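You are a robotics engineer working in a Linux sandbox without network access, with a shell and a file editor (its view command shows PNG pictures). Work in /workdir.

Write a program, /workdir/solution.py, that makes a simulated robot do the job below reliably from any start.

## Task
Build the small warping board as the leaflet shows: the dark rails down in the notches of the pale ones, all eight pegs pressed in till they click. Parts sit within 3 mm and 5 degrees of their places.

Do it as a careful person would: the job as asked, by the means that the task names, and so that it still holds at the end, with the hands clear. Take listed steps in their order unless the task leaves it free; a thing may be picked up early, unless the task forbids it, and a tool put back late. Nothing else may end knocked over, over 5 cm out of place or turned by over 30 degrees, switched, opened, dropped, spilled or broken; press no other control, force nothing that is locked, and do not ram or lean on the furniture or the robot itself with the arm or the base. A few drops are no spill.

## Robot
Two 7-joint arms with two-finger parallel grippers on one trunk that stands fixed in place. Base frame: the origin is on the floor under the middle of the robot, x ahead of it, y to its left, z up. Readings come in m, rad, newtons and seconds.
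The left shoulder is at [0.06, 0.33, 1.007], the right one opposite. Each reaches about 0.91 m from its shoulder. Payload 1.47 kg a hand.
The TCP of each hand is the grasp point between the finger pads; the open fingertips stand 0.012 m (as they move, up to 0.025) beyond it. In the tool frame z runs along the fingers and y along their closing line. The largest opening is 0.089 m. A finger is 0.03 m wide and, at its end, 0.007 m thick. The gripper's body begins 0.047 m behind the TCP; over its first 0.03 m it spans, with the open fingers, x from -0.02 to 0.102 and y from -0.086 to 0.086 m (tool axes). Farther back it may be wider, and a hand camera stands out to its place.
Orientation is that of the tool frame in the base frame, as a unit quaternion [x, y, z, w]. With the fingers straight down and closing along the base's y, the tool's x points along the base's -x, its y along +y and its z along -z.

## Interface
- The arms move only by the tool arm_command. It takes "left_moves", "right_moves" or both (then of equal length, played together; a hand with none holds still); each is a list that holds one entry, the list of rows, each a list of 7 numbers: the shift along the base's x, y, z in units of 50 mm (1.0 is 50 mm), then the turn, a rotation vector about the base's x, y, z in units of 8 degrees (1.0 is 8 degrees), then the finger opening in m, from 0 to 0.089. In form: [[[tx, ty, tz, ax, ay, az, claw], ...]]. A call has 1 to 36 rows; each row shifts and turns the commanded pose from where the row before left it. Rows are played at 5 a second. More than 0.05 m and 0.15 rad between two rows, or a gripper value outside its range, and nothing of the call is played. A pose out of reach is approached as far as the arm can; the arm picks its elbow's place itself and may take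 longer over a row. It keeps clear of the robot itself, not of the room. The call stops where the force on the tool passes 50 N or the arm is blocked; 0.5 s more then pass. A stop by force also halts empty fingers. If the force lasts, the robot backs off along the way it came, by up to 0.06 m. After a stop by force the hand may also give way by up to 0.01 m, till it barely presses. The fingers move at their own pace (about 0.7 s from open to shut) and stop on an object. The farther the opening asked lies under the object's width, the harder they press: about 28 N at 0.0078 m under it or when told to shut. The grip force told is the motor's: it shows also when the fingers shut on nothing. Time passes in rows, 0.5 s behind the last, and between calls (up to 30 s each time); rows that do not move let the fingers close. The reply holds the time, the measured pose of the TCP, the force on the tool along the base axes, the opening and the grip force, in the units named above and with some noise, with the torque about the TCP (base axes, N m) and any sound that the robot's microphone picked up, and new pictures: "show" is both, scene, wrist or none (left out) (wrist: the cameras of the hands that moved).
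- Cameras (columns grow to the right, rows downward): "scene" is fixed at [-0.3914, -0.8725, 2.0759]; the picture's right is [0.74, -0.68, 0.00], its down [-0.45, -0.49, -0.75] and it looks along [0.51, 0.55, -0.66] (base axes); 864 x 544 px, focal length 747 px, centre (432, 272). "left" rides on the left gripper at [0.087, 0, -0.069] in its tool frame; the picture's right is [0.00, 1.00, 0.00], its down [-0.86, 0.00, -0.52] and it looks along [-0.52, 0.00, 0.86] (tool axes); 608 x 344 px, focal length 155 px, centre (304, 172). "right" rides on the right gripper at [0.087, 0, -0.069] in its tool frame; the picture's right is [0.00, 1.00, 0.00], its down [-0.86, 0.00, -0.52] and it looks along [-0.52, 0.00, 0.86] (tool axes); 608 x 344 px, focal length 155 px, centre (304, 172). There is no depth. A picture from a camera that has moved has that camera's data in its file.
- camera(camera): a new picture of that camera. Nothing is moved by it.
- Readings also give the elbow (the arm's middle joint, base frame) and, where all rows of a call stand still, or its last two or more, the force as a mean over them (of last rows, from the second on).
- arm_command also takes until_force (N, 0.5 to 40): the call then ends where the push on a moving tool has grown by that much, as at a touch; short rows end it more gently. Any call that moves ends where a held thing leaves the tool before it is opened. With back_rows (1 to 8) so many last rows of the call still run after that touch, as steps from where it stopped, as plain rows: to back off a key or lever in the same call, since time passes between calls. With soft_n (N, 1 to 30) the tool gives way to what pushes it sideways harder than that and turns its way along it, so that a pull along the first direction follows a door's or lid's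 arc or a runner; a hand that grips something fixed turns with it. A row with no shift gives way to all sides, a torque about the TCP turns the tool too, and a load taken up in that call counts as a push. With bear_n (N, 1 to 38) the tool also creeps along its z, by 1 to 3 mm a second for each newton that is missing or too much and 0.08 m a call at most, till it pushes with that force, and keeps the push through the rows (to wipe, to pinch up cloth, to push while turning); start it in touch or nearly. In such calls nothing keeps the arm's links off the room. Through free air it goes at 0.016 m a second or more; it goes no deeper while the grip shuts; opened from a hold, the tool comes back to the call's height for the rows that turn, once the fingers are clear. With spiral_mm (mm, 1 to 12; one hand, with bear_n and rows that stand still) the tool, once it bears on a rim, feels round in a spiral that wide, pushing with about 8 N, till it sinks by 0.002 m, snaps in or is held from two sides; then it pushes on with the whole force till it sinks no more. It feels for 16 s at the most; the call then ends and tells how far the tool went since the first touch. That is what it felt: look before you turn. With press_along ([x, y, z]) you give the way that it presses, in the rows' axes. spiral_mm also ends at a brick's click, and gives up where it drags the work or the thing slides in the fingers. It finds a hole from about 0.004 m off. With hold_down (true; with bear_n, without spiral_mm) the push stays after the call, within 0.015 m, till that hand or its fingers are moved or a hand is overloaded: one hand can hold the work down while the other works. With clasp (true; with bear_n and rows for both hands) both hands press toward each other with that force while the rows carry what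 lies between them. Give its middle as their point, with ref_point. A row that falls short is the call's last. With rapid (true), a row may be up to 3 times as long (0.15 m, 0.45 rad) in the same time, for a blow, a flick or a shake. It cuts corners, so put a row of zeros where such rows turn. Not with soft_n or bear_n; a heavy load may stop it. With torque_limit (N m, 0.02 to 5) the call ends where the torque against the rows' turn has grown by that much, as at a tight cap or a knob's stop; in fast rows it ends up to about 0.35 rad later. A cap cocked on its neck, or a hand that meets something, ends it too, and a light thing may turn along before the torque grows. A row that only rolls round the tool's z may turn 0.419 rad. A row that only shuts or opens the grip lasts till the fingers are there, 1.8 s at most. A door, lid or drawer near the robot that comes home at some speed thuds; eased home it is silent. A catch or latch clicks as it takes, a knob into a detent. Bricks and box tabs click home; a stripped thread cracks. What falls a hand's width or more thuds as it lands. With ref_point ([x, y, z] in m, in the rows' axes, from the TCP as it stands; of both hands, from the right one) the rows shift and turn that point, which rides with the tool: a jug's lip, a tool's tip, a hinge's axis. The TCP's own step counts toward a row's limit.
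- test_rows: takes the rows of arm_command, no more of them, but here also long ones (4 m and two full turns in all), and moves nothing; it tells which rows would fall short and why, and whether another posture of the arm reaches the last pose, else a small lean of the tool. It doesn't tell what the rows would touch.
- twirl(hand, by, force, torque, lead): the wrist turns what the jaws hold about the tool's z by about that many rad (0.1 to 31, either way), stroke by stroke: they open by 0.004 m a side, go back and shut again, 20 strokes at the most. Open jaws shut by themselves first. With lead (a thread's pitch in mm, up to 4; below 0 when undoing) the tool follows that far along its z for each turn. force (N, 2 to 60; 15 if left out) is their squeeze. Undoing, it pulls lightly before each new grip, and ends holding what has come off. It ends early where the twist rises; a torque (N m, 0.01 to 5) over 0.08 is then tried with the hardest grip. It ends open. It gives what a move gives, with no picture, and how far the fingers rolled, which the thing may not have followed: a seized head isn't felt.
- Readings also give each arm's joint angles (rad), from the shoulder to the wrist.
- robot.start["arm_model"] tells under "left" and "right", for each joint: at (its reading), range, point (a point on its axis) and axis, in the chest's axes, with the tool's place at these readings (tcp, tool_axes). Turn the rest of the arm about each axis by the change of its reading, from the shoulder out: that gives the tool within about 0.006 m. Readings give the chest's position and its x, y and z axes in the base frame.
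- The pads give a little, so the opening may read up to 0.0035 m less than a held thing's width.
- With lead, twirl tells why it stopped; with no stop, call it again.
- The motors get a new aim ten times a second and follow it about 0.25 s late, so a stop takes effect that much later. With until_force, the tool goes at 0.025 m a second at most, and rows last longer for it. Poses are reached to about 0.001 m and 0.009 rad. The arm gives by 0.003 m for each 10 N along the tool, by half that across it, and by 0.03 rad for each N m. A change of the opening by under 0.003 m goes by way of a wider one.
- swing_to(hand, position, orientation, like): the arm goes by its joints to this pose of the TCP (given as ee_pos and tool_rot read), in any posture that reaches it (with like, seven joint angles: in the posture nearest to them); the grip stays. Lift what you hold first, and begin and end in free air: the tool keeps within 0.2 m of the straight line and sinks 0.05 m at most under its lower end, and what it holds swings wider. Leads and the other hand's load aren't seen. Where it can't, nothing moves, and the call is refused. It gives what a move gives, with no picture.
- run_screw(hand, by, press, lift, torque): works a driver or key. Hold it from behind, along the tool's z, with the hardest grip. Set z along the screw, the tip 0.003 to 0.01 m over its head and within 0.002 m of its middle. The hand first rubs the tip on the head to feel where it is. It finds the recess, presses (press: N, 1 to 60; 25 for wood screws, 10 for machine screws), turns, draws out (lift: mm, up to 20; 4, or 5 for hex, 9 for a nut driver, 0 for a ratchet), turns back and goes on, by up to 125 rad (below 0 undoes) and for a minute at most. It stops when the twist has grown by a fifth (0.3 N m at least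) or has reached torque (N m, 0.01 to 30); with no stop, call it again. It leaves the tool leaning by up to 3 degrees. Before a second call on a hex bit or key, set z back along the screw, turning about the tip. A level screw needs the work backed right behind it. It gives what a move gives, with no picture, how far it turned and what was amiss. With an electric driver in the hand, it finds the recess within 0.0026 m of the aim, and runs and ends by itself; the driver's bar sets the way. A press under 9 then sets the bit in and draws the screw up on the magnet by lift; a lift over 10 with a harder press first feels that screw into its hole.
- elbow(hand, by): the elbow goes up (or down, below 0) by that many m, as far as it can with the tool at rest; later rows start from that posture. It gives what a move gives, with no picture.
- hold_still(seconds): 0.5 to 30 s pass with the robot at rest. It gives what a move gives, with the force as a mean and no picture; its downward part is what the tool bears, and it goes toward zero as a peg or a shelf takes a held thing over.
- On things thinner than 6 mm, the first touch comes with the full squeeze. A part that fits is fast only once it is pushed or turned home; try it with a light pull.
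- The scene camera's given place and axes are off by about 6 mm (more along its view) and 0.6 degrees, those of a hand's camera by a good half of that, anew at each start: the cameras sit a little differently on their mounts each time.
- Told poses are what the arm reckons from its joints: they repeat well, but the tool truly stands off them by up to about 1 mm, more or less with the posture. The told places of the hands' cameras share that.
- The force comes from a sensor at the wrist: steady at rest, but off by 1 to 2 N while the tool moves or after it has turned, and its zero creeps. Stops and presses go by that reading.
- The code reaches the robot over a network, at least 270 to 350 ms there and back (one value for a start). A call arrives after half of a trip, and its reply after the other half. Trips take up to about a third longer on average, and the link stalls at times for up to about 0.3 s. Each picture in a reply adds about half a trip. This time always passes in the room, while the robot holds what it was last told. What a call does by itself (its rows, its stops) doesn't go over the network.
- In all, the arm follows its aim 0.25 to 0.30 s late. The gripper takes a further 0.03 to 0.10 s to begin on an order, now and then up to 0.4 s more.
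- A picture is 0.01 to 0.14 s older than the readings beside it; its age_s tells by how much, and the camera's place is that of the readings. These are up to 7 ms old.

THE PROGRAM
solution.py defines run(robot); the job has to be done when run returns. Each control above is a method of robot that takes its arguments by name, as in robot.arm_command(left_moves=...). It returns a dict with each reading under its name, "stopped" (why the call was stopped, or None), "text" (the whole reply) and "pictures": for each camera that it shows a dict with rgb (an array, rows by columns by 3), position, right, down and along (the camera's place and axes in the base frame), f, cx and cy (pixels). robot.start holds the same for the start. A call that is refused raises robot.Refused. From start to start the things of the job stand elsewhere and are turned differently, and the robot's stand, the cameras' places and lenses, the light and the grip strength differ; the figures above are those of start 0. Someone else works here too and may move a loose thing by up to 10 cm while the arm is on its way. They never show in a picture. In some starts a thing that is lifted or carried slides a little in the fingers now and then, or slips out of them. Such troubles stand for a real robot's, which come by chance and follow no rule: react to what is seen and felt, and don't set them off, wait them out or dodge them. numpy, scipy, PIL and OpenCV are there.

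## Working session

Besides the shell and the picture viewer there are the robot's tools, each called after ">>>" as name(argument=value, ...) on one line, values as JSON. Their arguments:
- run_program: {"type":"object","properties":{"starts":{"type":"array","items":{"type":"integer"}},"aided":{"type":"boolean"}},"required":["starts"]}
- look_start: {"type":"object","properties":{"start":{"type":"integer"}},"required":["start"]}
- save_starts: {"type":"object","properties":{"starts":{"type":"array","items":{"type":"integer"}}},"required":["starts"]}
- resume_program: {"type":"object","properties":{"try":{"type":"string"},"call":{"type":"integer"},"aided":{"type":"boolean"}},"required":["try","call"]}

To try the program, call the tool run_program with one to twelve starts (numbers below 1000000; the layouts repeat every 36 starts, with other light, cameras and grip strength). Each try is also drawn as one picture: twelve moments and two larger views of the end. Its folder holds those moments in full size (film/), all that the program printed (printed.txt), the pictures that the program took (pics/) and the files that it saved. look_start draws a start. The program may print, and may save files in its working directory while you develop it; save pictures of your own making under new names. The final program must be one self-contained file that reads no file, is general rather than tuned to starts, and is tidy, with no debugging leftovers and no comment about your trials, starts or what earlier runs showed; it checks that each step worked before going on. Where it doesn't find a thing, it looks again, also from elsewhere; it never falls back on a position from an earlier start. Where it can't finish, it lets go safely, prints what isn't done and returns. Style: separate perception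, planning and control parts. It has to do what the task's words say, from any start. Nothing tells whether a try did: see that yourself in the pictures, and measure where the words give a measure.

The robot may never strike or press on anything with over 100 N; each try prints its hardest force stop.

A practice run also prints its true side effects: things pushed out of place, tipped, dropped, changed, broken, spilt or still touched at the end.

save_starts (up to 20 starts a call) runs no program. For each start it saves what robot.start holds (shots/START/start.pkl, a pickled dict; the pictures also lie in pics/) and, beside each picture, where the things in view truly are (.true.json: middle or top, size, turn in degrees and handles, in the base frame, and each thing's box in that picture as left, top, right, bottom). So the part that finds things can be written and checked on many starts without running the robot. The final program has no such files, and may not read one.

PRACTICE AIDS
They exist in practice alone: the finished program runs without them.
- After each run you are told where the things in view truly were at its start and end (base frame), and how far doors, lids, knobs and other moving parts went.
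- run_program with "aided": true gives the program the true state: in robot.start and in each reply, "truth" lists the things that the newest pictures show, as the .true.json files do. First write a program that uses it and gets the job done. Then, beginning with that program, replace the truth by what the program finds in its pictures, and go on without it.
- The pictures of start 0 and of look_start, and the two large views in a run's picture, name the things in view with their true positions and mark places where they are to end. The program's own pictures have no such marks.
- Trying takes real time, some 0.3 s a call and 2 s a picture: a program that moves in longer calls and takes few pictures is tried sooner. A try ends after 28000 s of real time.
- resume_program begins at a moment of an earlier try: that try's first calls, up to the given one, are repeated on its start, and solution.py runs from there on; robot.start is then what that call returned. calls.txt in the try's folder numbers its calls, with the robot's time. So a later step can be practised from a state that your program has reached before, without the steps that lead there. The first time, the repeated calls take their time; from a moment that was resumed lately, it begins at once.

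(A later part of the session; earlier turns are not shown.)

>>> run_program(starts=[226,218,221,224,227,230,233,236,239,242,245,248])

```text
start 226: the program ran to its end; ended at 899 s after 403 calls; force stops 0; side effects: none; picture: runs/027_start226/film.png
truly, at the start (base frame, m): long pale rail middle [0.6, 0.048, 0.75], turned -94.0 degrees; long pale rail middle [0.526, 0.076, 0.75], turned -93.0 degrees; short dark rail middle [0.794, -0.057, 0.75], turned 116.0 degrees; short dark rail middle [0.74, -0.279, 0.75], turned -17.0 degrees; board peg middle [0.702, 0.378, 0.793], turned 175.0 degrees; board peg middle [0.698, 0.328, 0.793], turned 175.0 degrees; board peg middle [0.694, 0.278, 0.793], turned 175.0 degrees; board peg middle [0.689, 0.228, 0.793], turned 175.0 degrees; board peg middle [0.762, 0.372, 0.793], turned 175.0 degrees; board peg middle [0.758, 0.323, 0.793], turned 175.0 degrees; board peg middle [0.753, 0.273, 0.793], turned 175.0 degrees; board peg middle [0.749, 0.223, 0.793], turned 175.0 degrees; peg stand middle [0.726, 0.3, 0.752], turned -95.0 degrees
truly, at the end (base frame, m): long pale rail middle [0.684, -0.008, 0.75], turned -89.0 degrees; long pale rail middle [0.539, -0.009, 0.75], turned -89.0 degrees; short dark rail middle [0.61, 0.105, 0.75], turned -180.0 degrees; short dark rail middle [0.613, -0.123, 0.75], turned 0.0 degrees; board peg middle [0.538, 0.028, 0.789], turned 139.0 degrees; board peg middle [0.54, -0.048, 0.789], turned 102.0 degrees; board peg middle [0.538, 0.104, 0.789], turned 120.0 degrees; board peg middle [0.541, -0.123, 0.789], turned 94.0 degrees; board peg middle [0.684, 0.029, 0.789], turned 143.0 degrees; board peg middle [0.684, -0.046, 0.789], turned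 117.0 degrees; board peg middle [0.682, 0.106, 0.789], turned 125.0 degrees; board peg middle [0.685, -0.122, 0.789], turned 101.0 degrees; peg stand middle [0.725, 0.3, 0.752], turned -95.0 degrees
truly, parts that move: door lever turns from 0 (shut) to 40 (open) degrees: -0 at the start, -0 to -0 on the way, -0 at the end
Taking stock: a part slipped out of the left hand.
Done: the rails are joined, and all eight pegs have clicked.

start 218: the program ran to its end; ended at 635 s after 285 calls; force stops 0; side effects: none; picture: runs/027_start218/film.png
truly, at the start (base frame, m): long pale rail middle [0.623, 0.022, 0.75], turned -88.0 degrees; long pale rail middle [0.737, 0.048, 0.75], turned 105.0 degrees; short dark rail middle [0.758, -0.203, 0.75], turned 4.0 degrees; short dark rail middle [0.624, -0.298, 0.75], turned -19.0 degrees; board peg middle [0.69, 0.451, 0.793], turned 180.0 degrees; board peg middle [0.689, 0.401, 0.793], turned 180.0 degrees; board peg middle [0.689, 0.351, 0.793], turned 180.0 degrees; board peg middle [0.689, 0.301, 0.793], turned 180.0 degrees; board peg middle [0.75, 0.451, 0.793], turned 180.0 degrees; board peg middle [0.749, 0.401, 0.793], turned 180.0 degrees; board peg middle [0.749, 0.351, 0.793], turned 180.0 degrees; board peg middle [0.749, 0.301, 0.793], turned 180.0 degrees; peg stand middle [0.719, 0.376, 0.752], turned -90.0 degrees
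truly, at the end (base frame, m): long pale rail middle [0.575, 0.081, 0.75], turned -91.0 degrees; long pale rail middle [0.72, 0.078, 0.75], turned 89.0 degrees; short dark rail middle [0.646, -0.034, 0.75], turned -1.0 degrees; short dark rail middle [0.65, 0.194, 0.75], turned -1.0 degrees; board peg middle [0.577, 0.119, 0.789], turned 146.0 degrees; board peg middle [0.575, 0.043, 0.789], turned 108.0 degrees; board peg middle [0.578, 0.195, 0.789], turned 128.0 degrees; board peg middle [0.574, -0.033, 0.789], turned 99.0 degrees; board peg middle [0.72, 0.116, 0.788], turned 151.0 degrees; board peg middle [0.719, 0.04, 0.788], turned 116.0 degrees; board peg middle [0.722, 0.192, 0.788], turned 132.0 degrees; board peg middle [0.718, -0.036, 0.789], turned 88.0 degrees; peg stand middle [0.719, 0.376, 0.752], turned -90.0 degrees
Done: the rails are joined, and all eight pegs have clicked.

start 221: the program ran to its end; ended at 564 s after 248 calls; force stops 0; side effects: none; picture: runs/027_start221/film.png
truly, at the start (base frame, m): long pale rail middle [0.606, -0.021, 0.75], turned -93.0 degrees; long pale rail middle [0.726, -0.008, 0.75], turned 87.0 degrees; short dark rail middle [0.748, -0.277, 0.75], turned -1.0 degrees; short dark rail middle [0.632, -0.353, 0.75], turned -9.0 degrees; board peg middle [0.625, 0.33, 0.793], turned -155.0 degrees; board peg middle [0.646, 0.285, 0.793], turned -155.0 degrees; board peg middle [0.667, 0.239, 0.793], turned -155.0 degrees; board peg middle [0.689, 0.194, 0.793], turned -155.0 degrees; board peg middle [0.68, 0.355, 0.793], turned -155.0 degrees; board peg middle [0.701, 0.31, 0.793], turned -155.0 degrees; board peg middle [0.722, 0.265, 0.793], turned -155.0 degrees; board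 peg middle [0.743, 0.219, 0.793], turned -155.0 degrees; door lever middle [0.339, 0.722, 1.021], turned to -0.0 degrees (shut 0.0, open 40.0); door middle [0.05, 0.722, 0.999], turned to 0.0 degrees (shut 0.0, open 100.0)
truly, at the end (base frame, m): long pale rail middle [0.583, -0.001, 0.75], turned -93.0 degrees; long pale rail middle [0.726, -0.007, 0.75], turned 87.0 degrees; short dark rail middle [0.649, -0.118, 0.75], turned -2.0 degrees; short dark rail middle [0.66, 0.11, 0.75], turned -2.0 degrees; board peg middle [0.725, -0.046, 0.789], turned 176.0 degrees; board peg middle [0.731, 0.107, 0.789], turned -133.0 degrees; board peg middle [0.721, -0.121, 0.789], turned 112.0 degrees; board peg middle [0.578, -0.116, 0.789], turned -164.0 degrees; board peg middle [0.729, 0.03, 0.789], turned 178.0 degrees; board peg middle [0.585, 0.036, 0.789], turned -147.0 degrees; board peg middle [0.581, -0.04, 0.789], turned -149.0 degrees; board peg middle [0.588, 0.112, 0.789], turned -145.0 degrees; peg stand middle [0.684, 0.275, 0.752], turned -65.0 degrees; door lever middle [0.339, 0.722, 1.021], turned to -0.0 degrees (shut 0.0, open 40.0)
truly, parts that move: door lever turns from 0 (shut) to 40 (open) degrees: -0 at the start, -0 to -0 on the way, -0 at the end; door turns from 0 (shut) to 100 (open) degrees: 0 at the start, 0 to 0 on the way, 0 at the end
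Done: the rails are joined, and all eight pegs have clicked.

start 224: the program ran to its end; ended at 645 s after 278 calls; force stops 0; side effects: none; picture: runs/027_start224/film.png
truly, at the start (base frame, m): long pale rail middle [0.61, -0.091, 0.75], turned -91.0 degrees; long pale rail middle [0.799, -0.246, 0.75], turned 76.0 degrees; short dark rail middle [0.544, -0.168, 0.75], turned 92.0 degrees; short dark rail middle [0.583, -0.414, 0.75], turned -72.0 degrees; board peg middle [0.603, 0.294, 0.793], turned -172.0 degrees; board peg middle [0.61, 0.244, 0.793], turned -172.0 degrees; board peg middle [0.617, 0.195, 0.793], turned -172.0 degrees; board peg middle [0.625, 0.146, 0.793], turned -172.0 degrees; board peg middle [0.662, 0.303, 0.793], turned -172.0 degrees; board peg middle [0.669, 0.253, 0.793], turned -172.0 degrees; board peg middle [0.677, 0.204, 0.793], turned -172.0 degrees; board peg middle [0.684, 0.154, 0.793], turned -172.0 degrees; peg stand middle [0.643, 0.224, 0.752], turned -82.0 degrees
truly, at the end (base frame, m): long pale rail middle [0.722, -0.083, 0.75], turned -90.0 degrees; long pale rail middle [0.578, -0.084, 0.75], turned 90.0 degrees; short dark rail middle [0.65, -0.197, 0.75], turned -180.0 degrees; short dark rail middle [0.65, 0.031, 0.75], turned 0.0 degrees; board peg middle [0.722, -0.045, 0.788], turned 150.0 degrees; board peg middle [0.723, -0.122, 0.789], turned 127.0 degrees; board peg middle [0.578, 0.03, 0.789], turned -153.0 degrees; board peg middle [0.723, -0.197, 0.789], turned 148.0 degrees; board peg middle [0.578, -0.046, 0.789], turned 155.0 degrees; board peg middle [0.578, -0.122, 0.789], turned -159.0 degrees; board peg middle [0.722, 0.03, 0.789], turned -136.0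 degrees; board peg middle [0.579, -0.198, 0.789], turned -152.0 degrees; peg stand middle [0.642, 0.224, 0.752], turned -82.0 degrees; door lever middle [0.339, 0.622, 1.021], turned to -0.0 degrees (shut 0.0, open 40.0)
truly, parts that move: door lever turns from 0 (shut) to 40 (open) degrees: -0 at the start, -0 to -0 on the way, -0 at the end; door turns from 0 (shut) to 100 (open) degrees: 0 at the start, 0 to 0 on the way, 0 at the end
Taking stock: a pale rail is not where it was.
Done: the rails are joined, and all eight pegs have clicked.

start 227: the program ran to its end; ended at 679 s after 296 calls; force stops 0; side effects: none; picture: runs/027_start227/film.png
truly, at the start (base frame, m): long pale rail middle [0.656, -0.046, 0.75], turned 163.0 degrees; long pale rail middle [0.693, 0.271, 0.75], turned 84.0 degrees; short dark rail middle [0.666, -0.162, 0.75], turned 3.0 degrees; short dark rail middle [0.819, -0.276, 0.75], turned 164.0 degrees; board peg middle [0.538, 0.322, 0.793], turned -172.0 degrees; board peg middle [0.545, 0.273, 0.793], turned -172.0 degrees; board peg middle [0.552, 0.223, 0.793], turned -172.0 degrees; board peg middle [0.559, 0.174, 0.793], turned -172.0 degrees; board peg middle [0.597, 0.331, 0.793], turned -172.0 degrees; board peg middle [0.604, 0.281, 0.793], turned -172.0 degrees; board peg middle [0.611, 0.232, 0.793], turned -172.0 degrees; board peg middle [0.618, 0.182, 0.793], turned -172.0 degrees; peg stand middle [0.578, 0.252, 0.752], turned -82.0 degrees
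truly, at the end (base frame, m): long pale rail middle [0.578, -0.058, 0.75], turned 90.0 degrees; long pale rail middle [0.722, -0.057, 0.75], turned 90.0 degrees; short dark rail middle [0.651, -0.172, 0.75], turned 0.0 degrees; short dark rail middle [0.65, 0.056, 0.75], turned -180.0 degrees; board peg middle [0.723, -0.02, 0.789], turned 161.0 degrees; board peg middle [0.722, -0.096, 0.788], turned 114.0 degrees; board peg middle [0.578, 0.056, 0.789], turned -151.0 degrees; board peg middle [0.723, -0.171, 0.788], turned 157.0 degrees; board peg middle [0.578, -0.021, 0.789], turned 155.0 degrees; board peg middle [0.579, -0.097, 0.789], turned -145.0 degrees; board peg middle [0.722, 0.057, 0.789], turned -137.0 degrees; board peg middle [0.579, -0.172, 0.789], turned -153.0 degrees; peg stand middle [0.578, 0.251, 0.752], turned -82.0 degrees
Done: the rails are joined, and all eight pegs have clicked.

start 230: the program ran to its end; ended at 705 s after 300 calls; force stops 0; side effects: none; picture: runs/027_start230/film.png
truly, at the start (base frame, m): long pale rail middle [0.628, -0.091, 0.75], turned 74.0 degrees; long pale rail middle [0.769, -0.043, 0.75], turned -79.0 degrees; short dark rail middle [0.652, -0.273, 0.75], turned 0.0 degrees; short dark rail middle [0.648, -0.357, 0.75], turned 16.0 degrees; board peg middle [0.67, 0.386, 0.793], turned 179.0 degrees; board peg middle [0.668, 0.336, 0.793], turned 179.0 degrees; board peg middle [0.667, 0.286, 0.793], turned 179.0 degrees; board peg middle [0.666, 0.236, 0.793], turned 179.0 degrees; board peg middle [0.73, 0.385, 0.793], turned 179.0 degrees; board peg middle [0.728, 0.335, 0.793], turned 179.0 degrees; board peg middle [0.727, 0.285, 0.793], turned 179.0 degrees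; board peg middle [0.726, 0.235, 0.793], turned 179.0 degrees; door lever middle [0.339, 0.722, 1.021], turned to -0.0 degrees (shut 0.0, open 40.0); door middle [0.05, 0.722, 0.999], turned to 0.0 degrees (shut 0.0, open 100.0)
truly, at the end (base frame, m): long pale rail middle [0.579, 0.022, 0.75], turned 90.0 degrees; long pale rail middle [0.723, 0.021, 0.75], turned -90.0 degrees; short dark rail middle [0.651, -0.093, 0.75], turned 0.0 degrees; short dark rail middle [0.651, 0.135, 0.75], turned 0.0 degrees; board peg middle [0.579, 0.06, 0.788], turned 145.0 degrees; board peg middle [0.579, -0.016, 0.788], turned -84.0 degrees; board peg middle [0.579, 0.136, 0.789], turned 113.0 degrees; board peg middle [0.579, -0.092, 0.789], turned 107.0 degrees; board peg middle [0.724, 0.058, 0.79], turned 150.0 degrees; board peg middle [0.724, -0.018, 0.789], turned 118.0 degrees; board peg middle [0.723, 0.135, 0.789], turned 106.0 degrees; board peg middle [0.723, -0.094, 0.789], turned 106.0 degrees; peg stand middle [0.698, 0.311, 0.752], turned -91.0 degrees; door lever middle [0.339, 0.722, 1.021], turned to -0.0 degrees (shut 0.0, open 40.0)
truly, parts that move: door lever turns from 0 (shut) to 40 (open) degrees: -0 at the start, -0 to -0 on the way, -0 at the end; door turns from 0 (shut) to 100 (open) degrees: 0 at the start, 0 to 0 on the way, 0 at the end
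Taking stock: a part slipped out of the left hand.
Done: the rails are joined, and all eight pegs have clicked.

start 233: the program ran to its end; ended at 612 s after 264 calls; force stops 0; side effects: none; picture: runs/027_start233/film.png
truly, at the start (base frame, m): long pale rail middle [0.6, -0.143, 0.75], turned -103.0 degrees; long pale rail middle [0.703, -0.112, 0.75], turned 87.0 degrees; short dark rail middle [0.787, -0.374, 0.75], turned 13.0 degrees; short dark rail middle [0.677, -0.465, 0.75], turned 172.0 degrees; board peg middle [0.628, 0.242, 0.793], turned -161.0 degrees; board peg middle [0.644, 0.194, 0.793], turned -161.0 degrees; board peg middle [0.66, 0.147, 0.793], turned -161.0 degrees; board peg middle [0.676, 0.1, 0.793], turned -161.0 degrees; board peg middle [0.685, 0.261, 0.793], turned -161.0 degrees; board peg middle [0.701, 0.214, 0.793], turned -161.0 degrees; board peg middle [0.717, 0.166, 0.793], turned -161.0 degrees; board peg middle [0.733, 0.119, 0.793], turned -161.0 degrees; door lever middle [0.339, 0.622, 1.021], turned to -0.0 degrees (shut 0.0, open 40.0); door middle [0.05, 0.622, 0.999], turned to 0.0 degrees (shut 0.0, open 100.0)
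truly, at the end (base frame, m): long pale rail middle [0.559, -0.106, 0.75], turned -93.0 degrees; long pale rail middle [0.702, -0.114, 0.75], turned 88.0 degrees; short dark rail middle [0.635, 0.004, 0.75], turned -3.0 degrees; short dark rail middle [0.626, -0.224, 0.75], turned 177.0 degrees; board peg middle [0.561, -0.069, 0.789], turned 170.0 degrees; board peg middle [0.557, -0.145, 0.789], turned -168.0 degrees; board peg middle [0.564, 0.007, 0.789], turned -154.0 degrees; board peg middle [0.698, -0.227, 0.788], turned 150.0 degrees; board peg middle [0.705, -0.076, 0.789], turned 161.0 degrees; board peg middle [0.701, -0.152, 0.788], turned 101.0 degrees; board peg middle [0.707, 0.0, 0.789], turned -151.0 degrees; board peg middle [0.554, -0.221, 0.789], turned -169.0 degrees; door lever middle [0.339, 0.622, 1.021], turned to -0.0 degrees (shut 0.0, open 40.0); peg stand middle [0.681, 0.181, 0.752], turned -71.0 degrees
truly, parts that move: door lever turns from 0 (shut) to 40 (open) degrees: -0 at the start, -0 to -0 on the way, -0 at the end; door turns from 0 (shut) to 100 (open) degrees: 0 at the start, 0 to 0 on the way, 0 at the end
Done: the rails are joined, and all eight pegs have clicked.

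start 236: the program ran to its end; ended at 757 s after 325 calls; force stops 0; side effects: none; picture: runs/027_start236/film.png
truly, at the start (base frame, m): long pale rail middle [0.531, 0.043, 0.75], turned 93.0 degrees; long pale rail middle [0.679, 0.033, 0.75], turned -62.0 degrees; short dark rail middle [0.663, -0.186, 0.75], turned -2.0 degrees; short dark rail middle [0.66, -0.269, 0.75], turned 11.0 degrees; board peg middle [0.619, 0.446, 0.793], turned 180.0 degrees; board peg middle [0.619, 0.396, 0.793], turned 180.0 degrees; board peg middle [0.618, 0.346, 0.793], turned 180.0 degrees; board peg middle [0.618, 0.296, 0.793], turned 180.0 degrees; board peg middle [0.679, 0.445, 0.793], turned 180.0 degrees; board peg middle [0.679, 0.395, 0.793], turned 180.0 degrees; board peg middle [0.678, 0.345, 0.793], turned 180.0 degrees; board peg middle [0.678, 0.295, 0.793], turned 180.0 degrees; door lever middle [0.339, 0.822, 1.021], turned to -0.0 degrees (shut 0.0, open 40.0); door middle [0.05, 0.822, 0.999], turned to 0.0 degrees (shut 0.0, open 100.0)
truly, at the end (base frame, m): long pale rail middle [0.578, 0.08, 0.75], turned 90.0 degrees; long pale rail middle [0.722, 0.079, 0.75], turned -90.0 degrees; short dark rail middle [0.649, -0.035, 0.75], turned 0.0 degrees; short dark rail middle [0.65, 0.193, 0.75], turned 0.0 degrees; board peg middle [0.723, 0.117, 0.789], turned 150.0 degrees; board peg middle [0.722, 0.041, 0.789], turned 113.0 degrees; board peg middle [0.578, 0.194, 0.789], turned 16.0 degrees; board peg middle [0.577, -0.035, 0.789], turned 100.0 degrees; board peg middle [0.578, 0.117, 0.789], turned 146.0 degrees; board peg middle [0.578, 0.041, 0.789], turned 118.0 degrees; board peg middle [0.723, 0.193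, 0.789], turned 131.0 degrees; board peg middle [0.722, -0.035, 0.789], turned 106.0 degrees; peg stand middle [0.648, 0.371, 0.752], turned -91.0 degrees
truly, parts that move: door lever turns from 0 (shut) to 40 (open) degrees: -0 at the start, -0 to -0 on the way, -0 at the end; door turns from 0 (shut) to 100 (open) degrees: 0 at the start, 0 to 0 on the way, 0 at the end
Taking stock: a part slipped out of the left hand.
Taking stock: a peg is not where it was.
Done: the rails are joined, and all eight pegs have clicked.

start 239: the program ran to its end; ended at 768 s after 336 calls; force stops 0; side effects: none; picture: runs/027_start239/film.png
truly, at the start (base frame, m): long pale rail middle [0.579, -0.104, 0.75], turned -84.0 degrees; long pale rail middle [0.738, 0.165, 0.75], turned -104.0 degrees; short dark rail middle [0.653, -0.358, 0.75], turned 13.0 degrees; short dark rail middle [0.782, -0.219, 0.75], turned 152.0 degrees; board peg middle [0.565, 0.245, 0.793], turned 179.0 degrees; board peg middle [0.565, 0.196, 0.793], turned 179.0 degrees; board peg middle [0.565, 0.146, 0.793], turned 179.0 degrees; board peg middle [0.564, 0.096, 0.793], turned 179.0 degrees; board peg middle [0.625, 0.245, 0.793], turned 179.0 degrees; board peg middle [0.625, 0.195, 0.793], turned 179.0 degrees; board peg middle [0.625, 0.145, 0.793], turned 179.0 degrees; board peg middle [0.624, 0.095, 0.793], turned 179.0 degrees; door lever middle [0.339, 0.672, 1.021], turned to -0.0 degrees (shut 0.0, open 40.0); door middle [0.05, 0.672, 0.999], turned to 0.0 degrees (shut 0.0, open 100.0)
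truly, at the end (base frame, m): long pale rail middle [0.592, -0.143, 0.75], turned -90.0 degrees; long pale rail middle [0.736, -0.141, 0.75], turned -90.0 degrees; short dark rail middle [0.664, -0.256, 0.75], turned 1.0 degrees; short dark rail middle [0.665, -0.028, 0.75], turned -179.0 degrees; board peg middle [0.737, -0.103, 0.789], turned 145.0 degrees; board peg middle [0.736, -0.179, 0.788], turned 146.0 degrees; board peg middle [0.594, -0.029, 0.789], turned -159.0 degrees; board peg middle [0.592, -0.257, 0.789], turned 147.0 degrees; board peg middle [0.593, -0.105, 0.788], turned 149.0 degrees; board peg middle [0.592, -0.181, 0.789], turned -150.0 degrees; board peg middle [0.737, -0.027, 0.789], turned -131.0 degrees; board peg middle [0.736, -0.255, 0.789], turned 148.0 degrees; peg stand middle [0.595, 0.17, 0.752], turned -90.0 degrees
truly, parts that move: door lever turns from 0 (shut) to 40 (open) degrees: -0 at the start, -0 to -0 on the way, -0 at the end; door turns from 0 (shut) to 100 (open) degrees: 0 at the start, 0 to 0 on the way, 0 at the end
Taking stock: a dark rail is not where it was.
Done: the rails are joined, and all eight pegs have clicked.

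start 242: the program ran to its end; ended at 870 s after 376 calls; force stops 0; side effects: none; picture: runs/027_start242/film.png
truly, at the start (base frame, m): long pale rail middle [0.609, 0.067, 0.75], turned -94.0 degrees; long pale rail middle [0.746, 0.032, 0.75], turned -76.0 degrees; short dark rail middle [0.766, -0.196, 0.75], turned -12.0 degrees; short dark rail middle [0.712, -0.284, 0.75], turned -7.0 degrees; board peg middle [0.728, 0.386, 0.793], turned 166.0 degrees; board peg middle [0.716, 0.338, 0.793], turned 166.0 degrees; board peg middle [0.703, 0.289, 0.793], turned 166.0 degrees; board peg middle [0.691, 0.241, 0.793], turned 166.0 degrees; board peg middle [0.786, 0.372, 0.793], turned 166.0 degrees; board peg middle [0.774, 0.323, 0.793], turned 166.0 degrees; board peg middle [0.762, 0.275, 0.793], turned 166.0 degrees; board peg middle [0.749, 0.226, 0.793], turned 166.0 degrees; door lever middle [0.389, 0.772, 1.021], turned to -0.0 degrees (shut 0.0, open 40.0); door middle [0.1, 0.772, 0.999], turned to 0.0 degrees (shut 0.0, open 100.0)
truly, at the end (base frame, m): long pale rail middle [0.589, 0.019, 0.75], turned -90.0 degrees; long pale rail middle [0.733, 0.018, 0.75], turned -90.0 degrees; short dark rail middle [0.662, 0.132, 0.75], turned 0.0 degrees; short dark rail middle [0.66, -0.096, 0.75], turned 0.0 degrees; board peg middle [0.589, 0.057, 0.788], turned 168.0 degrees; board peg middle [0.589, -0.02, 0.788], turned 112.0 degrees; board peg middle [0.59, 0.132, 0.789], turned 112.0 degrees; board peg middle [0.589, -0.096, 0.788], turned 101.0 degrees; board peg middle [0.734, 0.056, 0.788], turned 142.0 degrees; board peg middle [0.734, -0.02, 0.789], turned 116.0 degrees; board peg middle [0.734,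 0.132, 0.789], turned 118.0 degrees; board peg middle [0.733, -0.096, 0.789], turned 106.0 degrees; peg stand middle [0.739, 0.306, 0.752], turned -104.0 degrees
truly, parts that move: door lever turns from 0 (shut) to 40 (open) degrees: -0 at the start, -0 to -0 on the way, -0 at the end; door turns from 0 (shut) to 100 (open) degrees: 0 at the start, 0 to 0 on the way, 0 at the end
Taking stock: a part slipped out of the left hand.
Taking stock: a part slipped out of the right hand.
Taking stock: the right arm does not reach its goal.
Done: the rails are joined, and all eight pegs have clicked.

start 245: the program ran to its end; ended at 685 s after 296 calls; force stops 0; side effects: none; picture: runs/027_start245/film.png
truly, at the start (base frame, m): long pale rail middle [0.575, -0.111, 0.75], turned -85.0 degrees; long pale rail middle [0.739, 0.083, 0.75], turned 84.0 degrees; short dark rail middle [0.735, -0.174, 0.75], turned 165.0 degrees; short dark rail middle [0.73, -0.282, 0.75], turned -12.0 degrees; board peg middle [0.573, 0.352, 0.793], turned -177.0 degrees; board peg middle [0.576, 0.302, 0.793], turned -177.0 degrees; board peg middle [0.578, 0.252, 0.793], turned -177.0 degrees; board peg middle [0.581, 0.202, 0.793], turned -177.0 degrees; board peg middle [0.633, 0.355, 0.793], turned -177.0 degrees; board peg middle [0.636, 0.305, 0.793], turned -177.0 degrees; board peg middle [0.638, 0.255, 0.793], turned -177.0 degrees; board peg middle [0.641, 0.205, 0.793], turned -177.0 degrees; peg stand middle [0.607, 0.278, 0.752], turned -87.0 degrees
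truly, at the end (base frame, m): long pale rail middle [0.576, -0.078, 0.75], turned -91.0 degrees; long pale rail middle [0.72, -0.082, 0.75], turned 89.0 degrees; short dark rail middle [0.647, -0.194, 0.75], turned 179.0 degrees; short dark rail middle [0.65, 0.034, 0.75], turned -1.0 degrees; board peg middle [0.721, -0.044, 0.789], turned 139.0 degrees; board peg middle [0.72, -0.12, 0.789], turned 128.0 degrees; board peg middle [0.578, 0.036, 0.789], turned 116.0 degrees; board peg middle [0.719, -0.196, 0.789], turned 148.0 degrees; board peg middle [0.577, -0.04, 0.788], turned 145.0 degrees; board peg middle [0.576, -0.117, 0.789], turned 97.0 degrees; board peg middle [0.722, 0.032, 0.789], turned 118.0 degrees; board peg middle [0.575, -0.193, 0.789], turned -150.0 degrees; peg stand middle [0.607, 0.278, 0.752], turned -87.0 degrees
Done: the rails are joined, and all eight pegs have clicked.

start 248: the program ran to its end; ended at 751 s after 333 calls; force stops 0; side effects: none; picture: runs/027_start248/film.png
truly, at the start (base frame, m): long pale rail middle [0.606, -0.036, 0.75], turned -84.0 degrees; long pale rail middle [0.691, -0.172, 0.75], turned -86.0 degrees; short dark rail middle [0.77, -0.157, 0.75], turned 86.0 degrees; short dark rail middle [0.642, -0.416, 0.75], turned -14.0 degrees; board peg middle [0.694, 0.319, 0.793], turned 180.0 degrees; board peg middle [0.694, 0.269, 0.793], turned 180.0 degrees; board peg middle [0.693, 0.219, 0.793], turned 180.0 degrees; board peg middle [0.693, 0.169, 0.793], turned 180.0 degrees; board peg middle [0.754, 0.318, 0.793], turned 180.0 degrees; board peg middle [0.754, 0.268, 0.793], turned 180.0 degrees; board peg middle [0.753, 0.218, 0.793], turned 180.0 degrees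; board peg middle [0.753, 0.168, 0.793], turned 180.0 degrees; peg stand middle [0.723, 0.244, 0.752], turned -90.0 degrees
truly, at the end (base frame, m): long pale rail middle [0.555, -0.061, 0.75], turned -90.0 degrees; long pale rail middle [0.699, -0.06, 0.75], turned -90.0 degrees; short dark rail middle [0.627, 0.054, 0.75], turned 0.0 degrees; short dark rail middle [0.627, -0.174, 0.75], turned 0.0 degrees; board peg middle [0.555, -0.023, 0.789], turned 156.0 degrees; board peg middle [0.555, -0.099, 0.789], turned 110.0 degrees; board peg middle [0.555, 0.053, 0.789], turned -151.0 degrees; board peg middle [0.555, -0.175, 0.789], turned -164.0 degrees; board peg middle [0.7, -0.022, 0.789], turned 152.0 degrees; board peg middle [0.699, -0.098, 0.788], turned 103.0 degrees; board peg middle [0.699, 0.054, 0.788], turned -147.0 degrees; board peg middle [0.699, -0.174, 0.789], turned 95.0 degrees; peg stand middle [0.723, 0.243, 0.752], turned -90.0 degrees
truly, parts that move: door turns from 0 (shut) to 100 (open) degrees: 0 at the start, 0 to 0 on the way, 0 at the end
Taking stock: a part slipped out of the left hand.
Taking stock: a part slipped out of the right hand.
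Taking stock: a part slipped out of the right hand.
Done: the rails are joined, and all eight pegs have clicked.
```

```bash
cd /workdir/dev && cat build.sh && ./build.sh final && wc /workdir/solution.py && awk 'length>120' /workdir/solution.py | head; python3 -m py_compile /workdir/solution.py && echo ok
```

```text
#!/bin/bash
# concatenates the sources; "dbg" appends the recorder
cd /workdir/dev
cat src/[0-8]*.py > sol.py; cat sol.py src/90_debug.py > soldbg.py
if [ "$1" == "dbg" ]; then cat sol.py src/90_debug.py > ../solution.py; elif [ "$1" == "final" ]; then cp sol.py ../solution.py; fi
  2060  11713 103041 /workdir/solution.py
ok
```

```bash
sed -n 1,520p /workdir/solution.py
```

```text
"""Builds the small warping board: two pale rails, two dark rails, eight pegs.

The file has five parts: geometry, perception, planning, control, and the job
that ties them together. Lengths are in metres and angles in radians.
"""
import contextlib
import itertools
from collections import namedtuple

import cv2
import numpy as np
from scipy.optimize import linear_sum_assignment
from scipy.spatial.transform import Rotation

# =============================================================================
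# Geometry: poses and the shapes of the kit
# =============================================================================

UP = np.array([0.0, 0.0, 1.0])
DEG = np.pi / 180
SIDE = {"left": 1, "right": -1}
WIDEST_OPENING = 0.089

NAMES = {"pale": "pale rail", "dark": "dark rail", "peg": "peg", "stand": "peg stand"}
RAIL_WIDTH, RAIL_HEIGHT, NOTCH_WIDTH, HOLE_RADIUS = 0.036, 0.020, 0.0368, 0.0057
RAIL_LENGTH = {"pale": 0.300, "dark": 0.216}
NOTCH_AT = {"pale": 0.114, "dark": 0.072}
INNER_HOLE_AT = 0.038
PEG_LENGTH, PEG_RADIUS, TENON_LENGTH, TENON_RADIUS = 0.093, 0.0085, 0.018, 0.0053
STAND_SIZE = np.array([0.200, 0.100, 0.025])
STAND_SOCKETS = [(x, y) for x in (-0.075, -0.025, 0.025, 0.075) for y in (-0.03, 0.03)]

# A peg's frame lies at its tip, with z toward its head: (radius, from z, to z).
PEG_CYLINDERS = [(TENON_RADIUS, 0.0025, TENON_LENGTH), (PEG_RADIUS, TENON_LENGTH, PEG_LENGTH)]


def unit(v):
    return v / np.maximum(np.linalg.norm(v, axis=-1, keepdims=True), 1e-12)


def heading(angle):
    return np.array([np.cos(angle), np.sin(angle), 0.0])


def bearing(v):
    return float(np.arctan2(v[1], v[0]))


def wrap(angle, period=2 * np.pi):
    return (angle + period / 2) % period - period / 2


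def rotation(vector):
    return Rotation.from_rotvec(vector).as_matrix()


def rotation_vector(matrix):
    return Rotation.from_matrix(matrix).as_rotvec()


def ramp(x, zero_at, one_at):
    return np.clip((x - zero_at) / (one_at - zero_at), 0, 1)


def box_distance(points, boxes):
    """The least distance between any point and any box (two opposite corners); below zero inside."""
    excess = np.abs(points[:, None] - boxes.mean(1)) - np.abs(boxes[:, 1] - boxes[:, 0]) / 2
    distances = np.linalg.norm(np.maximum(excess, 0), axis=-1) + np.minimum(excess.max(-1), 0)
    return distances.min(initial=1.0)


class Pose:
    """A place p and axes R (as columns). Poses are never changed in place."""

    def __init__(self, p=(0, 0, 0), R=None):
        self.p = np.array(p, float)
        self.R = np.eye(3) if R is None else np.array(R, float)

    @staticmethod
    def level(p, yaw):
        c, s = np.cos(yaw), np.sin(yaw)
        return Pose(p, [[c, -s, 0], [s, c, 0], [0, 0, 1]])

    @property
    def yaw(self):
        return bearing(self.R[:, 0])

    def __call__(self, points):
        return np.asarray(points, float) @ self.R.T + self.p

    def local(self, points):
        return (np.asarray(points, float) - self.p) @ self.R

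    def __matmul__(self, other):
        axes = self.R @ other.R
        return Pose(self(other.p), 1.5 * axes - 0.5 * axes @ axes.T @ axes)  # keeps the axes square

    def inverse(self):
        return Pose(-self.R.T @ self.p, self.R.T)

    def shifted(self, shift):
        return Pose(self.p + shift, self.R)

    def raised(self, by):
        return self.shifted(by * UP)

    def at_height(self, z):
        return self.raised(z - self.p[2])

    def turned(self, vector, about=None):
        about = self.p if about is None else about
        turn = rotation(vector)
        return Pose(about + turn @ (self.p - about), turn @ self.R)

    def toward(self, other, share):
        turn = rotation_vector(other.R @ self.R.T)
        return self.turned(share * turn).shifted(share * (other.p - self.p))


def tool_pose(p, yaw, lean=0.0):
    """A hand that points down, with its camera toward yaw and its fingers leaning that way."""
    x = np.cos(lean) * heading(yaw) + np.sin(lean) * UP
    z = np.sin(lean) * heading(yaw) - np.cos(lean) * UP
    return Pose(p, np.stack([x, heading(yaw - np.pi / 2), z], 1))


def rail_outline(kind):
    """Corners (x, z) of a rail's side; pale notches open upward, dark ones downward."""
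    end, top = RAIL_LENGTH[kind] / 2, RAIL_HEIGHT / 2
    inner, outer = NOTCH_AT[kind] - NOTCH_WIDTH / 2, NOTCH_AT[kind] + NOTCH_WIDTH / 2
    half = [(end, -top), (end, top), (outer, top), (outer, 0), (inner, 0), (inner, top)]
    corners = np.array(half + [(-x, z) for x, z in reversed(half)])
    return corners * (1, 1 if kind == "pale" else -1)


def rail_boxes(kind):
    """The rail as boxes, each given by two opposite corners."""
    (end, back), (_, face), (outer, _), _, (inner, _) = rail_outline(kind)[:5]
    spans = [(-end, end, back), (-end, -outer, face), (-inner, inner, face), (outer, end, face)]
    return np.array([[(a, -RAIL_WIDTH / 2, 0), (b, RAIL_WIDTH / 2, z)] for a, b, z in spans])


def rail_holes(kind):
    """Middles of the holes' upper rims."""
    top = RAIL_HEIGHT / 2
    holes = [(NOTCH_AT[kind], top)] if kind == "dark" else [(NOTCH_AT[kind], 0), (INNER_HOLE_AT, top)]
    return np.array([(sign * x, 0, z) for x, z in holes for sign in (-1, 1)])


BOXES = {"pale": rail_boxes("pale"), "dark": rail_boxes("dark"),
         "stand": np.array([[-STAND_SIZE / 2, STAND_SIZE / 2]])}
BOUNDS = {kind: np.array([boxes.min((0, 1)), boxes.max((0, 1))]) for kind, boxes in BOXES.items()}
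BOUNDS["peg"] = np.array([(-PEG_RADIUS, -PEG_RADIUS, 0), (PEG_RADIUS, PEG_RADIUS, PEG_LENGTH)])

# Every body seen as a lying bar: a frame at its middle, with x along it (toward a peg's tip) and z up.
BAR = {kind: Pose() for kind in BOXES}
BAR["peg"] = Pose(PEG_LENGTH / 2 * UP, [[0, 0, 1], [0, 1, 0], [-1, 0, 0]])
BAR_SIZE = {kind: np.abs(np.ptp(BOUNDS[kind], axis=0) @ BAR[kind].R) for kind in BAR}


class Body:
    """A rail ("pale", "dark"), the "stand", or a "peg", which may stand in one of those."""

    def __init__(self, kind, pose, holder=None):
        self.kind, self.pose, self.holder = kind, pose, holder

    def corners(self):
        return self.pose(list(itertools.product(*BOUNDS[self.kind].T)))

    @property
    def bar(self):
        return self.pose @ BAR[self.kind]


def lying_pose(kind, point, yaw, support_z):
    """The pose of a body that lies level on a support, with its middle over the point."""
    return Pose.level((*point[:2], support_z + BAR_SIZE[kind][2] / 2), yaw) @ BAR[kind].inverse()


class Hole(namedtuple("Hole", "holder x y")):
    """A place for a peg in a rail or in the stand."""

    @property
    def seat(self):
        """Where the tip of a peg is when it is home."""
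        return self.holder.pose((self.x, self.y, BOUNDS[self.holder.kind][1, 2] - TENON_LENGTH))


# =============================================================================
# Perception: colours, fitting the shapes to pictures, and finding things
# =============================================================================

WOOD_HUES = {"dark": (0.25, 0.475), "peg": (0.475, 0.625), "pale": (0.60, 1.10)}
GAMMA = 2.2
WRIST_FROM_ROW = 0.80  # share of a hand picture's height below which the wrist hides the room


Calibration = namedtuple("Calibration", "mount zoom shift", defaults=(Pose(), 1.0, np.zeros(2)))


class View:
    """A hand camera's picture, balanced so that the table is white."""

    def __init__(self, hand, picture, tool, calibration, table_z):
        axes = np.stack([picture["right"], picture["down"], picture["along"]], 1)
        self.hand = hand
        self.told_camera = Pose(picture["position"], Rotation.from_matrix(axes).as_matrix())
        self.told_tool = self.tool = tool
        self.told_focal, self.told_centre = picture["f"], np.array([picture["cx"], picture["cy"]]) - 0.5
        self.camera = self.told_camera @ calibration.mount
        self.focal, self.centre = self.told_focal * calibration.zoom, self.told_centre + calibration.shift
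        self.image = np.asarray(picture["rgb"], np.float32)
        self.image = self.image / self._table_colour(table_z)
        self.looks_like = self._classify()

    def calibration(self):
        """How the camera differs from its told data, as far as fits have found out."""
        told_mount = self.told_tool.inverse() @ self.told_camera
        return Calibration((self.tool @ told_mount).inverse() @ self.camera,
                           self.focal / self.told_focal, self.centre - self.told_centre)

    def _table_colour(self, table_z):
        x, y = np.meshgrid(*(np.linspace(-0.2, 0.2, 40) + c for c in self.tool.p[:2]))
        pixels, seen = self.project(np.stack([x, y, np.full_like(x, table_z)], -1))
        colours = self.sample(self.image, pixels)[seen] if seen.sum() > 100 else self.image.reshape(-1, 3)
        return np.median(colours[colours[:, 2] >= np.percentile(colours[:, 2], 65)], 0)

    def _classify(self):
        red, green, blue = np.moveaxis(cv2.GaussianBlur(self.image, (0, 0), 0.6), 2, 0)
        chroma = red - blue
        saturation = chroma / (red + 0.05)
        hue = (green - blue) / np.maximum(chroma, 0.02)
        wood = ramp(saturation, 0.12, 0.32) * ramp(chroma, 0.09, 0.17)
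        maps = {kind: wood * ramp(hue, low - 0.025, low + 0.025) * ramp(hue, high + 0.025, high - 0.025)
                for kind, (low, high) in WOOD_HUES.items()}
        maps["stand"] = ramp(saturation, 0.08, 0.0) * ramp(green, 0.78, 0.62) * ramp(green, 0.12, 0.2)
        maps["table"] = ramp(np.abs(saturation), 0.2, 0.1) * ramp(green, 0.65, 0.8)
        maps["black"] = ramp(red, 0.30, 0.22) * ramp(chroma, 0.09, 0.05)
        maps["wood"] = ramp(saturation, 0.06, 0.34) * ramp(chroma, 0.04, 0.14)
        return {name: values.astype(np.float32) for name, values in maps.items()}

    def project(self, points):
        """Pixels of the points, and whether they lie in the usable part of the picture."""
        local = self.camera.local(points)
        pixels = self.centre + self.focal * local[..., :2] / np.maximum(local[..., 2:], 0.01)
        rows, columns = self.image.shape[:2]
        inside = (pixels > 2).all(-1) & (pixels < (columns - 3, rows * WRIST_FROM_ROW)).all(-1)
        return pixels, inside & (local[..., 2] > 0.02)

    def silhouettes(self, bodies):
        """A mask of the pixels on and beside the bodies."""
        mask = np.zeros(self.image.shape[:2], np.uint8)
        for body in bodies:
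            cv2.fillConvexPoly(mask, cv2.convexHull(self.project(body.corners())[0].astype(np.int32)), 1)
        return cv2.dilate(mask, np.ones((7, 7)))

    def rays(self, pixels):
        flat = (pixels - self.centre) / self.focal
        return unit(np.concatenate([flat, np.ones_like(flat[..., :1])], -1) @ self.camera.R.T)

    @staticmethod
    def sample(image, pixels):
        """Values at a two-dimensional array of pixels."""
        return cv2.remap(image, pixels.astype(np.float32), None, cv2.INTER_LINEAR,
                         borderMode=cv2.BORDER_REPLICATE)


def ray_depths(body, origin, rays):
    """How far each ray goes before it meets the body (inf if it misses)."""
    start, rays = body.pose.local(origin), rays @ body.pose.R + 1e-12
    if body.kind != "peg":
        cuts = (BOXES[body.kind][:, :, None, :] - start) / rays
        enter, leave = cuts.min(1).max(-1), cuts.max(1).min(-1)
    else:
        radius, low, high = np.array(PEG_CYLINDERS).T[:, :, None]
        a, b = (rays[:, :2] ** 2).sum(1), rays[:, :2] @ start[:2]
        root = np.sqrt(np.maximum(b ** 2 - a * (start[:2] @ start[:2] - radius ** 2), 0))
        caps = np.sort([(low - start[2]) / rays[:, 2], (high - start[2]) / rays[:, 2]], 0)
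        enter, leave = np.maximum((-b - root) / a, caps[0]), np.minimum((-b + root) / a, caps[1])
    return np.where((enter < leave) & (enter > 0), enter, np.inf).min(0)


def trace(view, pixels, scene):
    """For each pixel the depth and the index of the nearest body of the scene (-1: none)."""
    rays = view.rays(pixels.reshape(-1, 2))
    depths = np.array([ray_depths(body, view.camera.p, rays) for body in scene])
    nearest = np.where(np.isfinite(depths.min(0)), depths.argmin(0), -1)
    return depths.min(0).reshape(pixels.shape[:-1]), nearest.reshape(pixels.shape[:-1])


def line_samples(a, b, spacing=0.004):
    """Rows of (point, tangent) along an edge, leaving out its ends."""
    a, b = np.array(a, float), np.array(b, float)
    length = np.linalg.norm(b - a)
    shares = np.linspace(0.003 / length, 1 - 0.003 / length, max(2, int(length / spacing)))
    return np.hstack([a + np.outer(shares, b - a), np.tile(unit(b - a), (len(shares), 1))])


def circle_samples(centre, radius, count=20):
    outward = np.array([heading(a) for a in np.arange(count) * 2 * np.pi / count])
    return np.hstack([np.array(centre) + radius * outward, np.cross(UP, outward)])


def prism_samples(outline, width):
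    edges = [line_samples((x, -width / 2, z), (x, width / 2, z), 0.003) for x, z in outline]
    for (x0, z0), (x1, z1) in zip(outline, np.roll(outline, 1, 0)):
        edges += [line_samples((x0, y, z0), (x1, y, z1)) for y in (-width / 2, width / 2)]
    return np.vstack(edges)


EDGES = {kind: prism_samples(rail_outline(kind), RAIL_WIDTH) for kind in RAIL_LENGTH}
EDGES["stand"] = prism_samples(np.array([(-1, -1), (1, -1), (1, 1), (-1, 1)]) * STAND_SIZE[::2] / 2,
                               STAND_SIZE[1])
RIMS = {kind: np.vstack([circle_samples(hole, HOLE_RADIUS) for hole in rail_holes(kind)])
        for kind in RAIL_LENGTH}


def peg_edges(eye):
    """A peg's rims, and its outline as seen from a point in its own frame."""
    edges = []
    for radius, low, high in PEG_CYLINDERS:
        edges += [circle_samples(z * UP, radius, 28) for z in (low, high)]
        spread = np.arccos(min(radius / max(np.linalg.norm(eye[:2]), 1e-6), 1))
        for side in (radius * heading(bearing(eye) + sign * spread) for sign in (-1, 1)):
            edges.append(line_samples(side + low * UP, side + high * UP))
    return np.vstack(edges)


Edges = namedtuple("Edges", "points pixels normals is_rim crosswise on_wood")


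def visible_edges(view, body, scene):
    """The points of a body's outline and hole rims that should stand out, with outward normals."""
    edges = peg_edges(body.pose.local(view.camera.p)) if body.kind == "peg" else EDGES[body.kind]
    samples = np.vstack([edges, RIMS.get(body.kind, np.empty((0, 6)))])
    is_rim = np.arange(len(samples)) >= len(edges)
    points = body.pose(samples[:, :3])
    pixels, usable = view.project(points)
    tangents = unit(view.project(body.pose(samples[:, :3] + 1e-4 * samples[:, 3:]))[0] - pixels)
    usable &= np.abs((view.rays(pixels) @ body.pose.R * samples[:, 3:]).sum(1)) < 0.96
    normals = tangents[:, ::-1] * (1, -1)
    steps = np.array([-2.5, -0.15, 0, 0.15, 2.5])
    depths, owners = trace(view, pixels[:, None] + steps[:, None] * normals[:, None], scene)
    distances = np.linalg.norm(points - view.camera.p, axis=1)
    alike = np.array([other.kind == body.kind for other in scene] + [False])[owners]
    hidden = (depths < distances[:, None] - 0.001) & (owners != scene.index(body))
    usable &= ~hidden.any(1) & (depths[:, 2] > distances - 0.001)
    forward = alike[:, :2].all(1) & ~alike[:, 3:].any(1)
    backward = alike[:, 3:].all(1) & ~alike[:, :2].any(1)
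    normals[backward & ~is_rim] *= -1
    usable &= np.where(is_rim, view.focal * HOLE_RADIUS / distances > 2.5, forward | backward)
    crosswise = np.abs(samples[:, 5 if body.kind == "peg" else 3]) < 0.7
    on_wood = np.array([other.kind not in (body.kind, "stand") for other in scene] + [False])[owners].any(1)
    return Edges(*(values[usable] for values in (points, pixels, normals, is_rim, crosswise, on_wood)))


def find_edges(view, kind, edges, span):
    """How many pixels along its normal each edge truly lies; whether it shows; whether fingers hide it."""
    steps = np.arange(-span - 3, span + 3.25, 0.5)
    across = edges.pixels[:, None] + steps[:, None] * edges.normals[:, None]
    colour = view.sample(view.image, across)
    chroma = colour[..., 0] - colour[..., 2]
    likeness = np.select([edges.is_rim[:, None], edges.on_wood[:, None] | (kind == "stand")],
                         [chroma / np.maximum(chroma.max(1, keepdims=True), 0.15),
                          view.sample(view.looks_like[kind], across)],
                         view.sample(view.looks_like["wood"], across))
    drop = cv2.filter2D(likeness, -1, np.array([[1, 1, 1, 1, 0, -1, -1, -1, -1]]) / 4)
    best = 6 + (drop * (1 - 0.3 * (steps / span) ** 2))[:, 6:-6].argmax(1)
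    rows, window = np.arange(len(best))[:, None], best[:, None] + np.arange(-5, 6)
    near = colour[rows, window] ** GAMMA
    contrast = near[:, :2].mean(1) - near[:, -2:].mean(1)
    slope = np.maximum(np.einsum("nsc,nc->ns", near[:, :-2] - near[:, 2:], contrast), 0)
    weight = np.maximum(slope - 0.4 * slope.max(1, keepdims=True), 0) + 1e-9
    offsets = (weight * steps[window[:, 1:-1]]).sum(1) / weight.sum(1)
    black = view.sample(view.looks_like["black"], across)[rows, window] > 0.5
    covered = np.where(edges.is_rim, black[:, 0], black.any(1))
    return offsets, (drop[rows[:, 0], best] > 0.3) & ~covered, covered


Matches = namedtuple("Matches", "view body points targets normals found crosswise")


def match_edges(view, body, scene, span):
    """Pairs points on the body (in its own frame) with the pixels where their edges show."""
    edges = visible_edges(view, body, scene)
    if len(edges.points) < 8:
        return None
    offsets, found, covered = find_edges(view, body.kind, edges, span)
    columns = (body.pose.local(edges.points), edges.pixels + offsets[:, None] * edges.normals,
               edges.normals, found, edges.crosswise)
    return Matches(view, body, *(values[~covered] for values in columns))


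def misfits(matches):
    """The points, their distances in pixels from their edges, and those distances' gradients."""
    view, points = matches.view, matches.body.pose(matches.points)
    pixels = view.project(points)[0]
    inward = -((pixels - view.centre) * matches.normals).sum(1, keepdims=True)
    gradients = np.hstack([view.focal * matches.normals, inward]) / view.camera.local(points)[:, 2:]
    return points, ((pixels - matches.targets) * matches.normals).sum(1), gradients @ view.camera.R.T


class Freedom:
    """A rigid motion that a fit may choose, with the likely size of its three shifts and turns.

    It moves bodies about a frame, or cameras about their own frames. A camera's
    hand goes along with it unless the freedom is that of its mount.
    """

    def __init__(self, spread, bodies=(), frame=None, views=(), mount=False):
        self.spread = np.array(spread, float)
        self.bodies, self.frame, self.views, self.mount = list(bodies), frame, list(views), mount
        self.used = np.zeros(6)

    def _effect(self, frame, points, gradients):
        moments = np.cross(points - frame.p, gradients)
        return np.hstack([gradients @ frame.R, moments @ frame.R]) * self.spread

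    def jacobian(self, matches, points, gradients):
        result = np.zeros((len(points), 6))
        if matches.body in self.bodies:
            result += self._effect(self.frame, points, gradients)
        if matches.view in self.views:
            result -= self._effect(matches.view.camera, points, gradients)
        return result

    def apply(self, step):
        self.used += step
        shift, turn = np.split(step * self.spread, 2)

        def moved(pose, frame):
            return pose.turned(frame.R @ turn, frame.p).shifted(frame.R @ shift)

        for body in self.bodies:
            body.pose = moved(body.pose, self.frame)
        if self.bodies:
            self.frame = self.frame.shifted(self.frame.R @ shift)
        for view in self.views:
            if not self.mount:
                view.tool = moved(view.tool, view.camera)
            view.camera = moved(view.camera, view.camera)


class LensFreedom(Freedom):
    """The freedom of a camera's focal length and picture centre."""

    def __init__(self, views):
        super().__init__([0.004, 0.3, 0.3, 0, 0, 0], views=views)

    def jacobian(self, matches, points, gradients):
        result = np.zeros((len(points), 6))
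        if matches.view in self.views:
            result[:, 0] = ((matches.targets - matches.view.centre) * matches.normals).sum(1)
            result[:, 1:3] = matches.normals
        return result * self.spread

    def apply(self, step):
        self.used += step
        for view in self.views:
            view.focal *= 1 + step[0] * self.spread[0]
            view.centre = view.centre + (step * self.spread)[1:3]


def sliding(bodies, shift=0.005, turn=0.05):
    """The freedom of things that lie on the table and move as one with the first."""
    return Freedom([shift, shift, 0, 0, 0, turn], bodies, Pose(bodies[0].bar.p))


def tumbling(body):
    """The freedom of a thing that may lie in any way."""
    return Freedom([0.01, 0.01, 0.005, 0.05 * (body.kind != "peg"), 0.08, 0.15], [body], body.bar)


def arm_play(view, held=()):
    """The freedom of a hand to stand slightly off the pose that its arm tells."""
    return Freedom([0.0004] * 3 + [0.001] * 3, held, view.camera, [view])


class Agreement:
    """How well a body's edges lie on those in the pictures."""

    def __init__(self, matched, tolerance):
        nothing = [np.zeros(0, bool)]
        good = np.concatenate([m.found & (np.abs(misfits(m)[1]) < tolerance) for m in matched] + nothing)
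        crosswise = np.concatenate([m.crosswise for m in matched] + nothing)
        self.expected, self.count = len(good), int(good.sum())
        self.share, self.ends = self.count / max(self.expected, 1), crosswise.sum()
        if self.ends >= 10:  # only ends and holes show a shift along the body's length
            self.share = min(self.share, 1.3 * good[crosswise].mean())


def fit(views, bodies, scene, freedoms, spans=(6, 3, 2)):
    """Uses the freedoms to lay the bodies' edges on those in the views; gives each one's agreement."""
    for span in spans:
        matched = [m for view in views for body in bodies if (m := match_edges(view, body, scene, span))]
        for tolerance in (span / 2, span / 3, span / 5) if freedoms else ():
            normal = np.eye(6 * len(freedoms))
            pull = np.concatenate([freedom.used for freedom in freedoms])
            for matches in matched:
                points, errors, gradients = misfits(matches)
                jacobian = np.hstack([f.jacobian(matches, points, gradients) for f in freedoms])
                weighted = jacobian.T * 3 * matches.found / (1 + (errors / tolerance) ** 2)
                normal += weighted @ jacobian
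                pull += weighted @ errors
            for freedom, step in zip(freedoms, -np.linalg.solve(normal, pull).reshape(-1, 6)):
                freedom.apply(step)
    return {body: Agreement([m for m in matched if m.body is body], 0.4 * span) for body in bodies}


class TopMap:
    """A grid over the space before the robot, for laying pictures out as if seen from above."""

    CELL = 0.0025
    X, Y = np.meshgrid(np.arange(0.35, 1.15, CELL), np.arange(-0.8, 0.8, CELL), indexing="ij")

    @classmethod
    def points(cls, z):
        return np.stack([cls.X, cls.Y, np.full_like(cls.X, z)], -1)

    @classmethod
```

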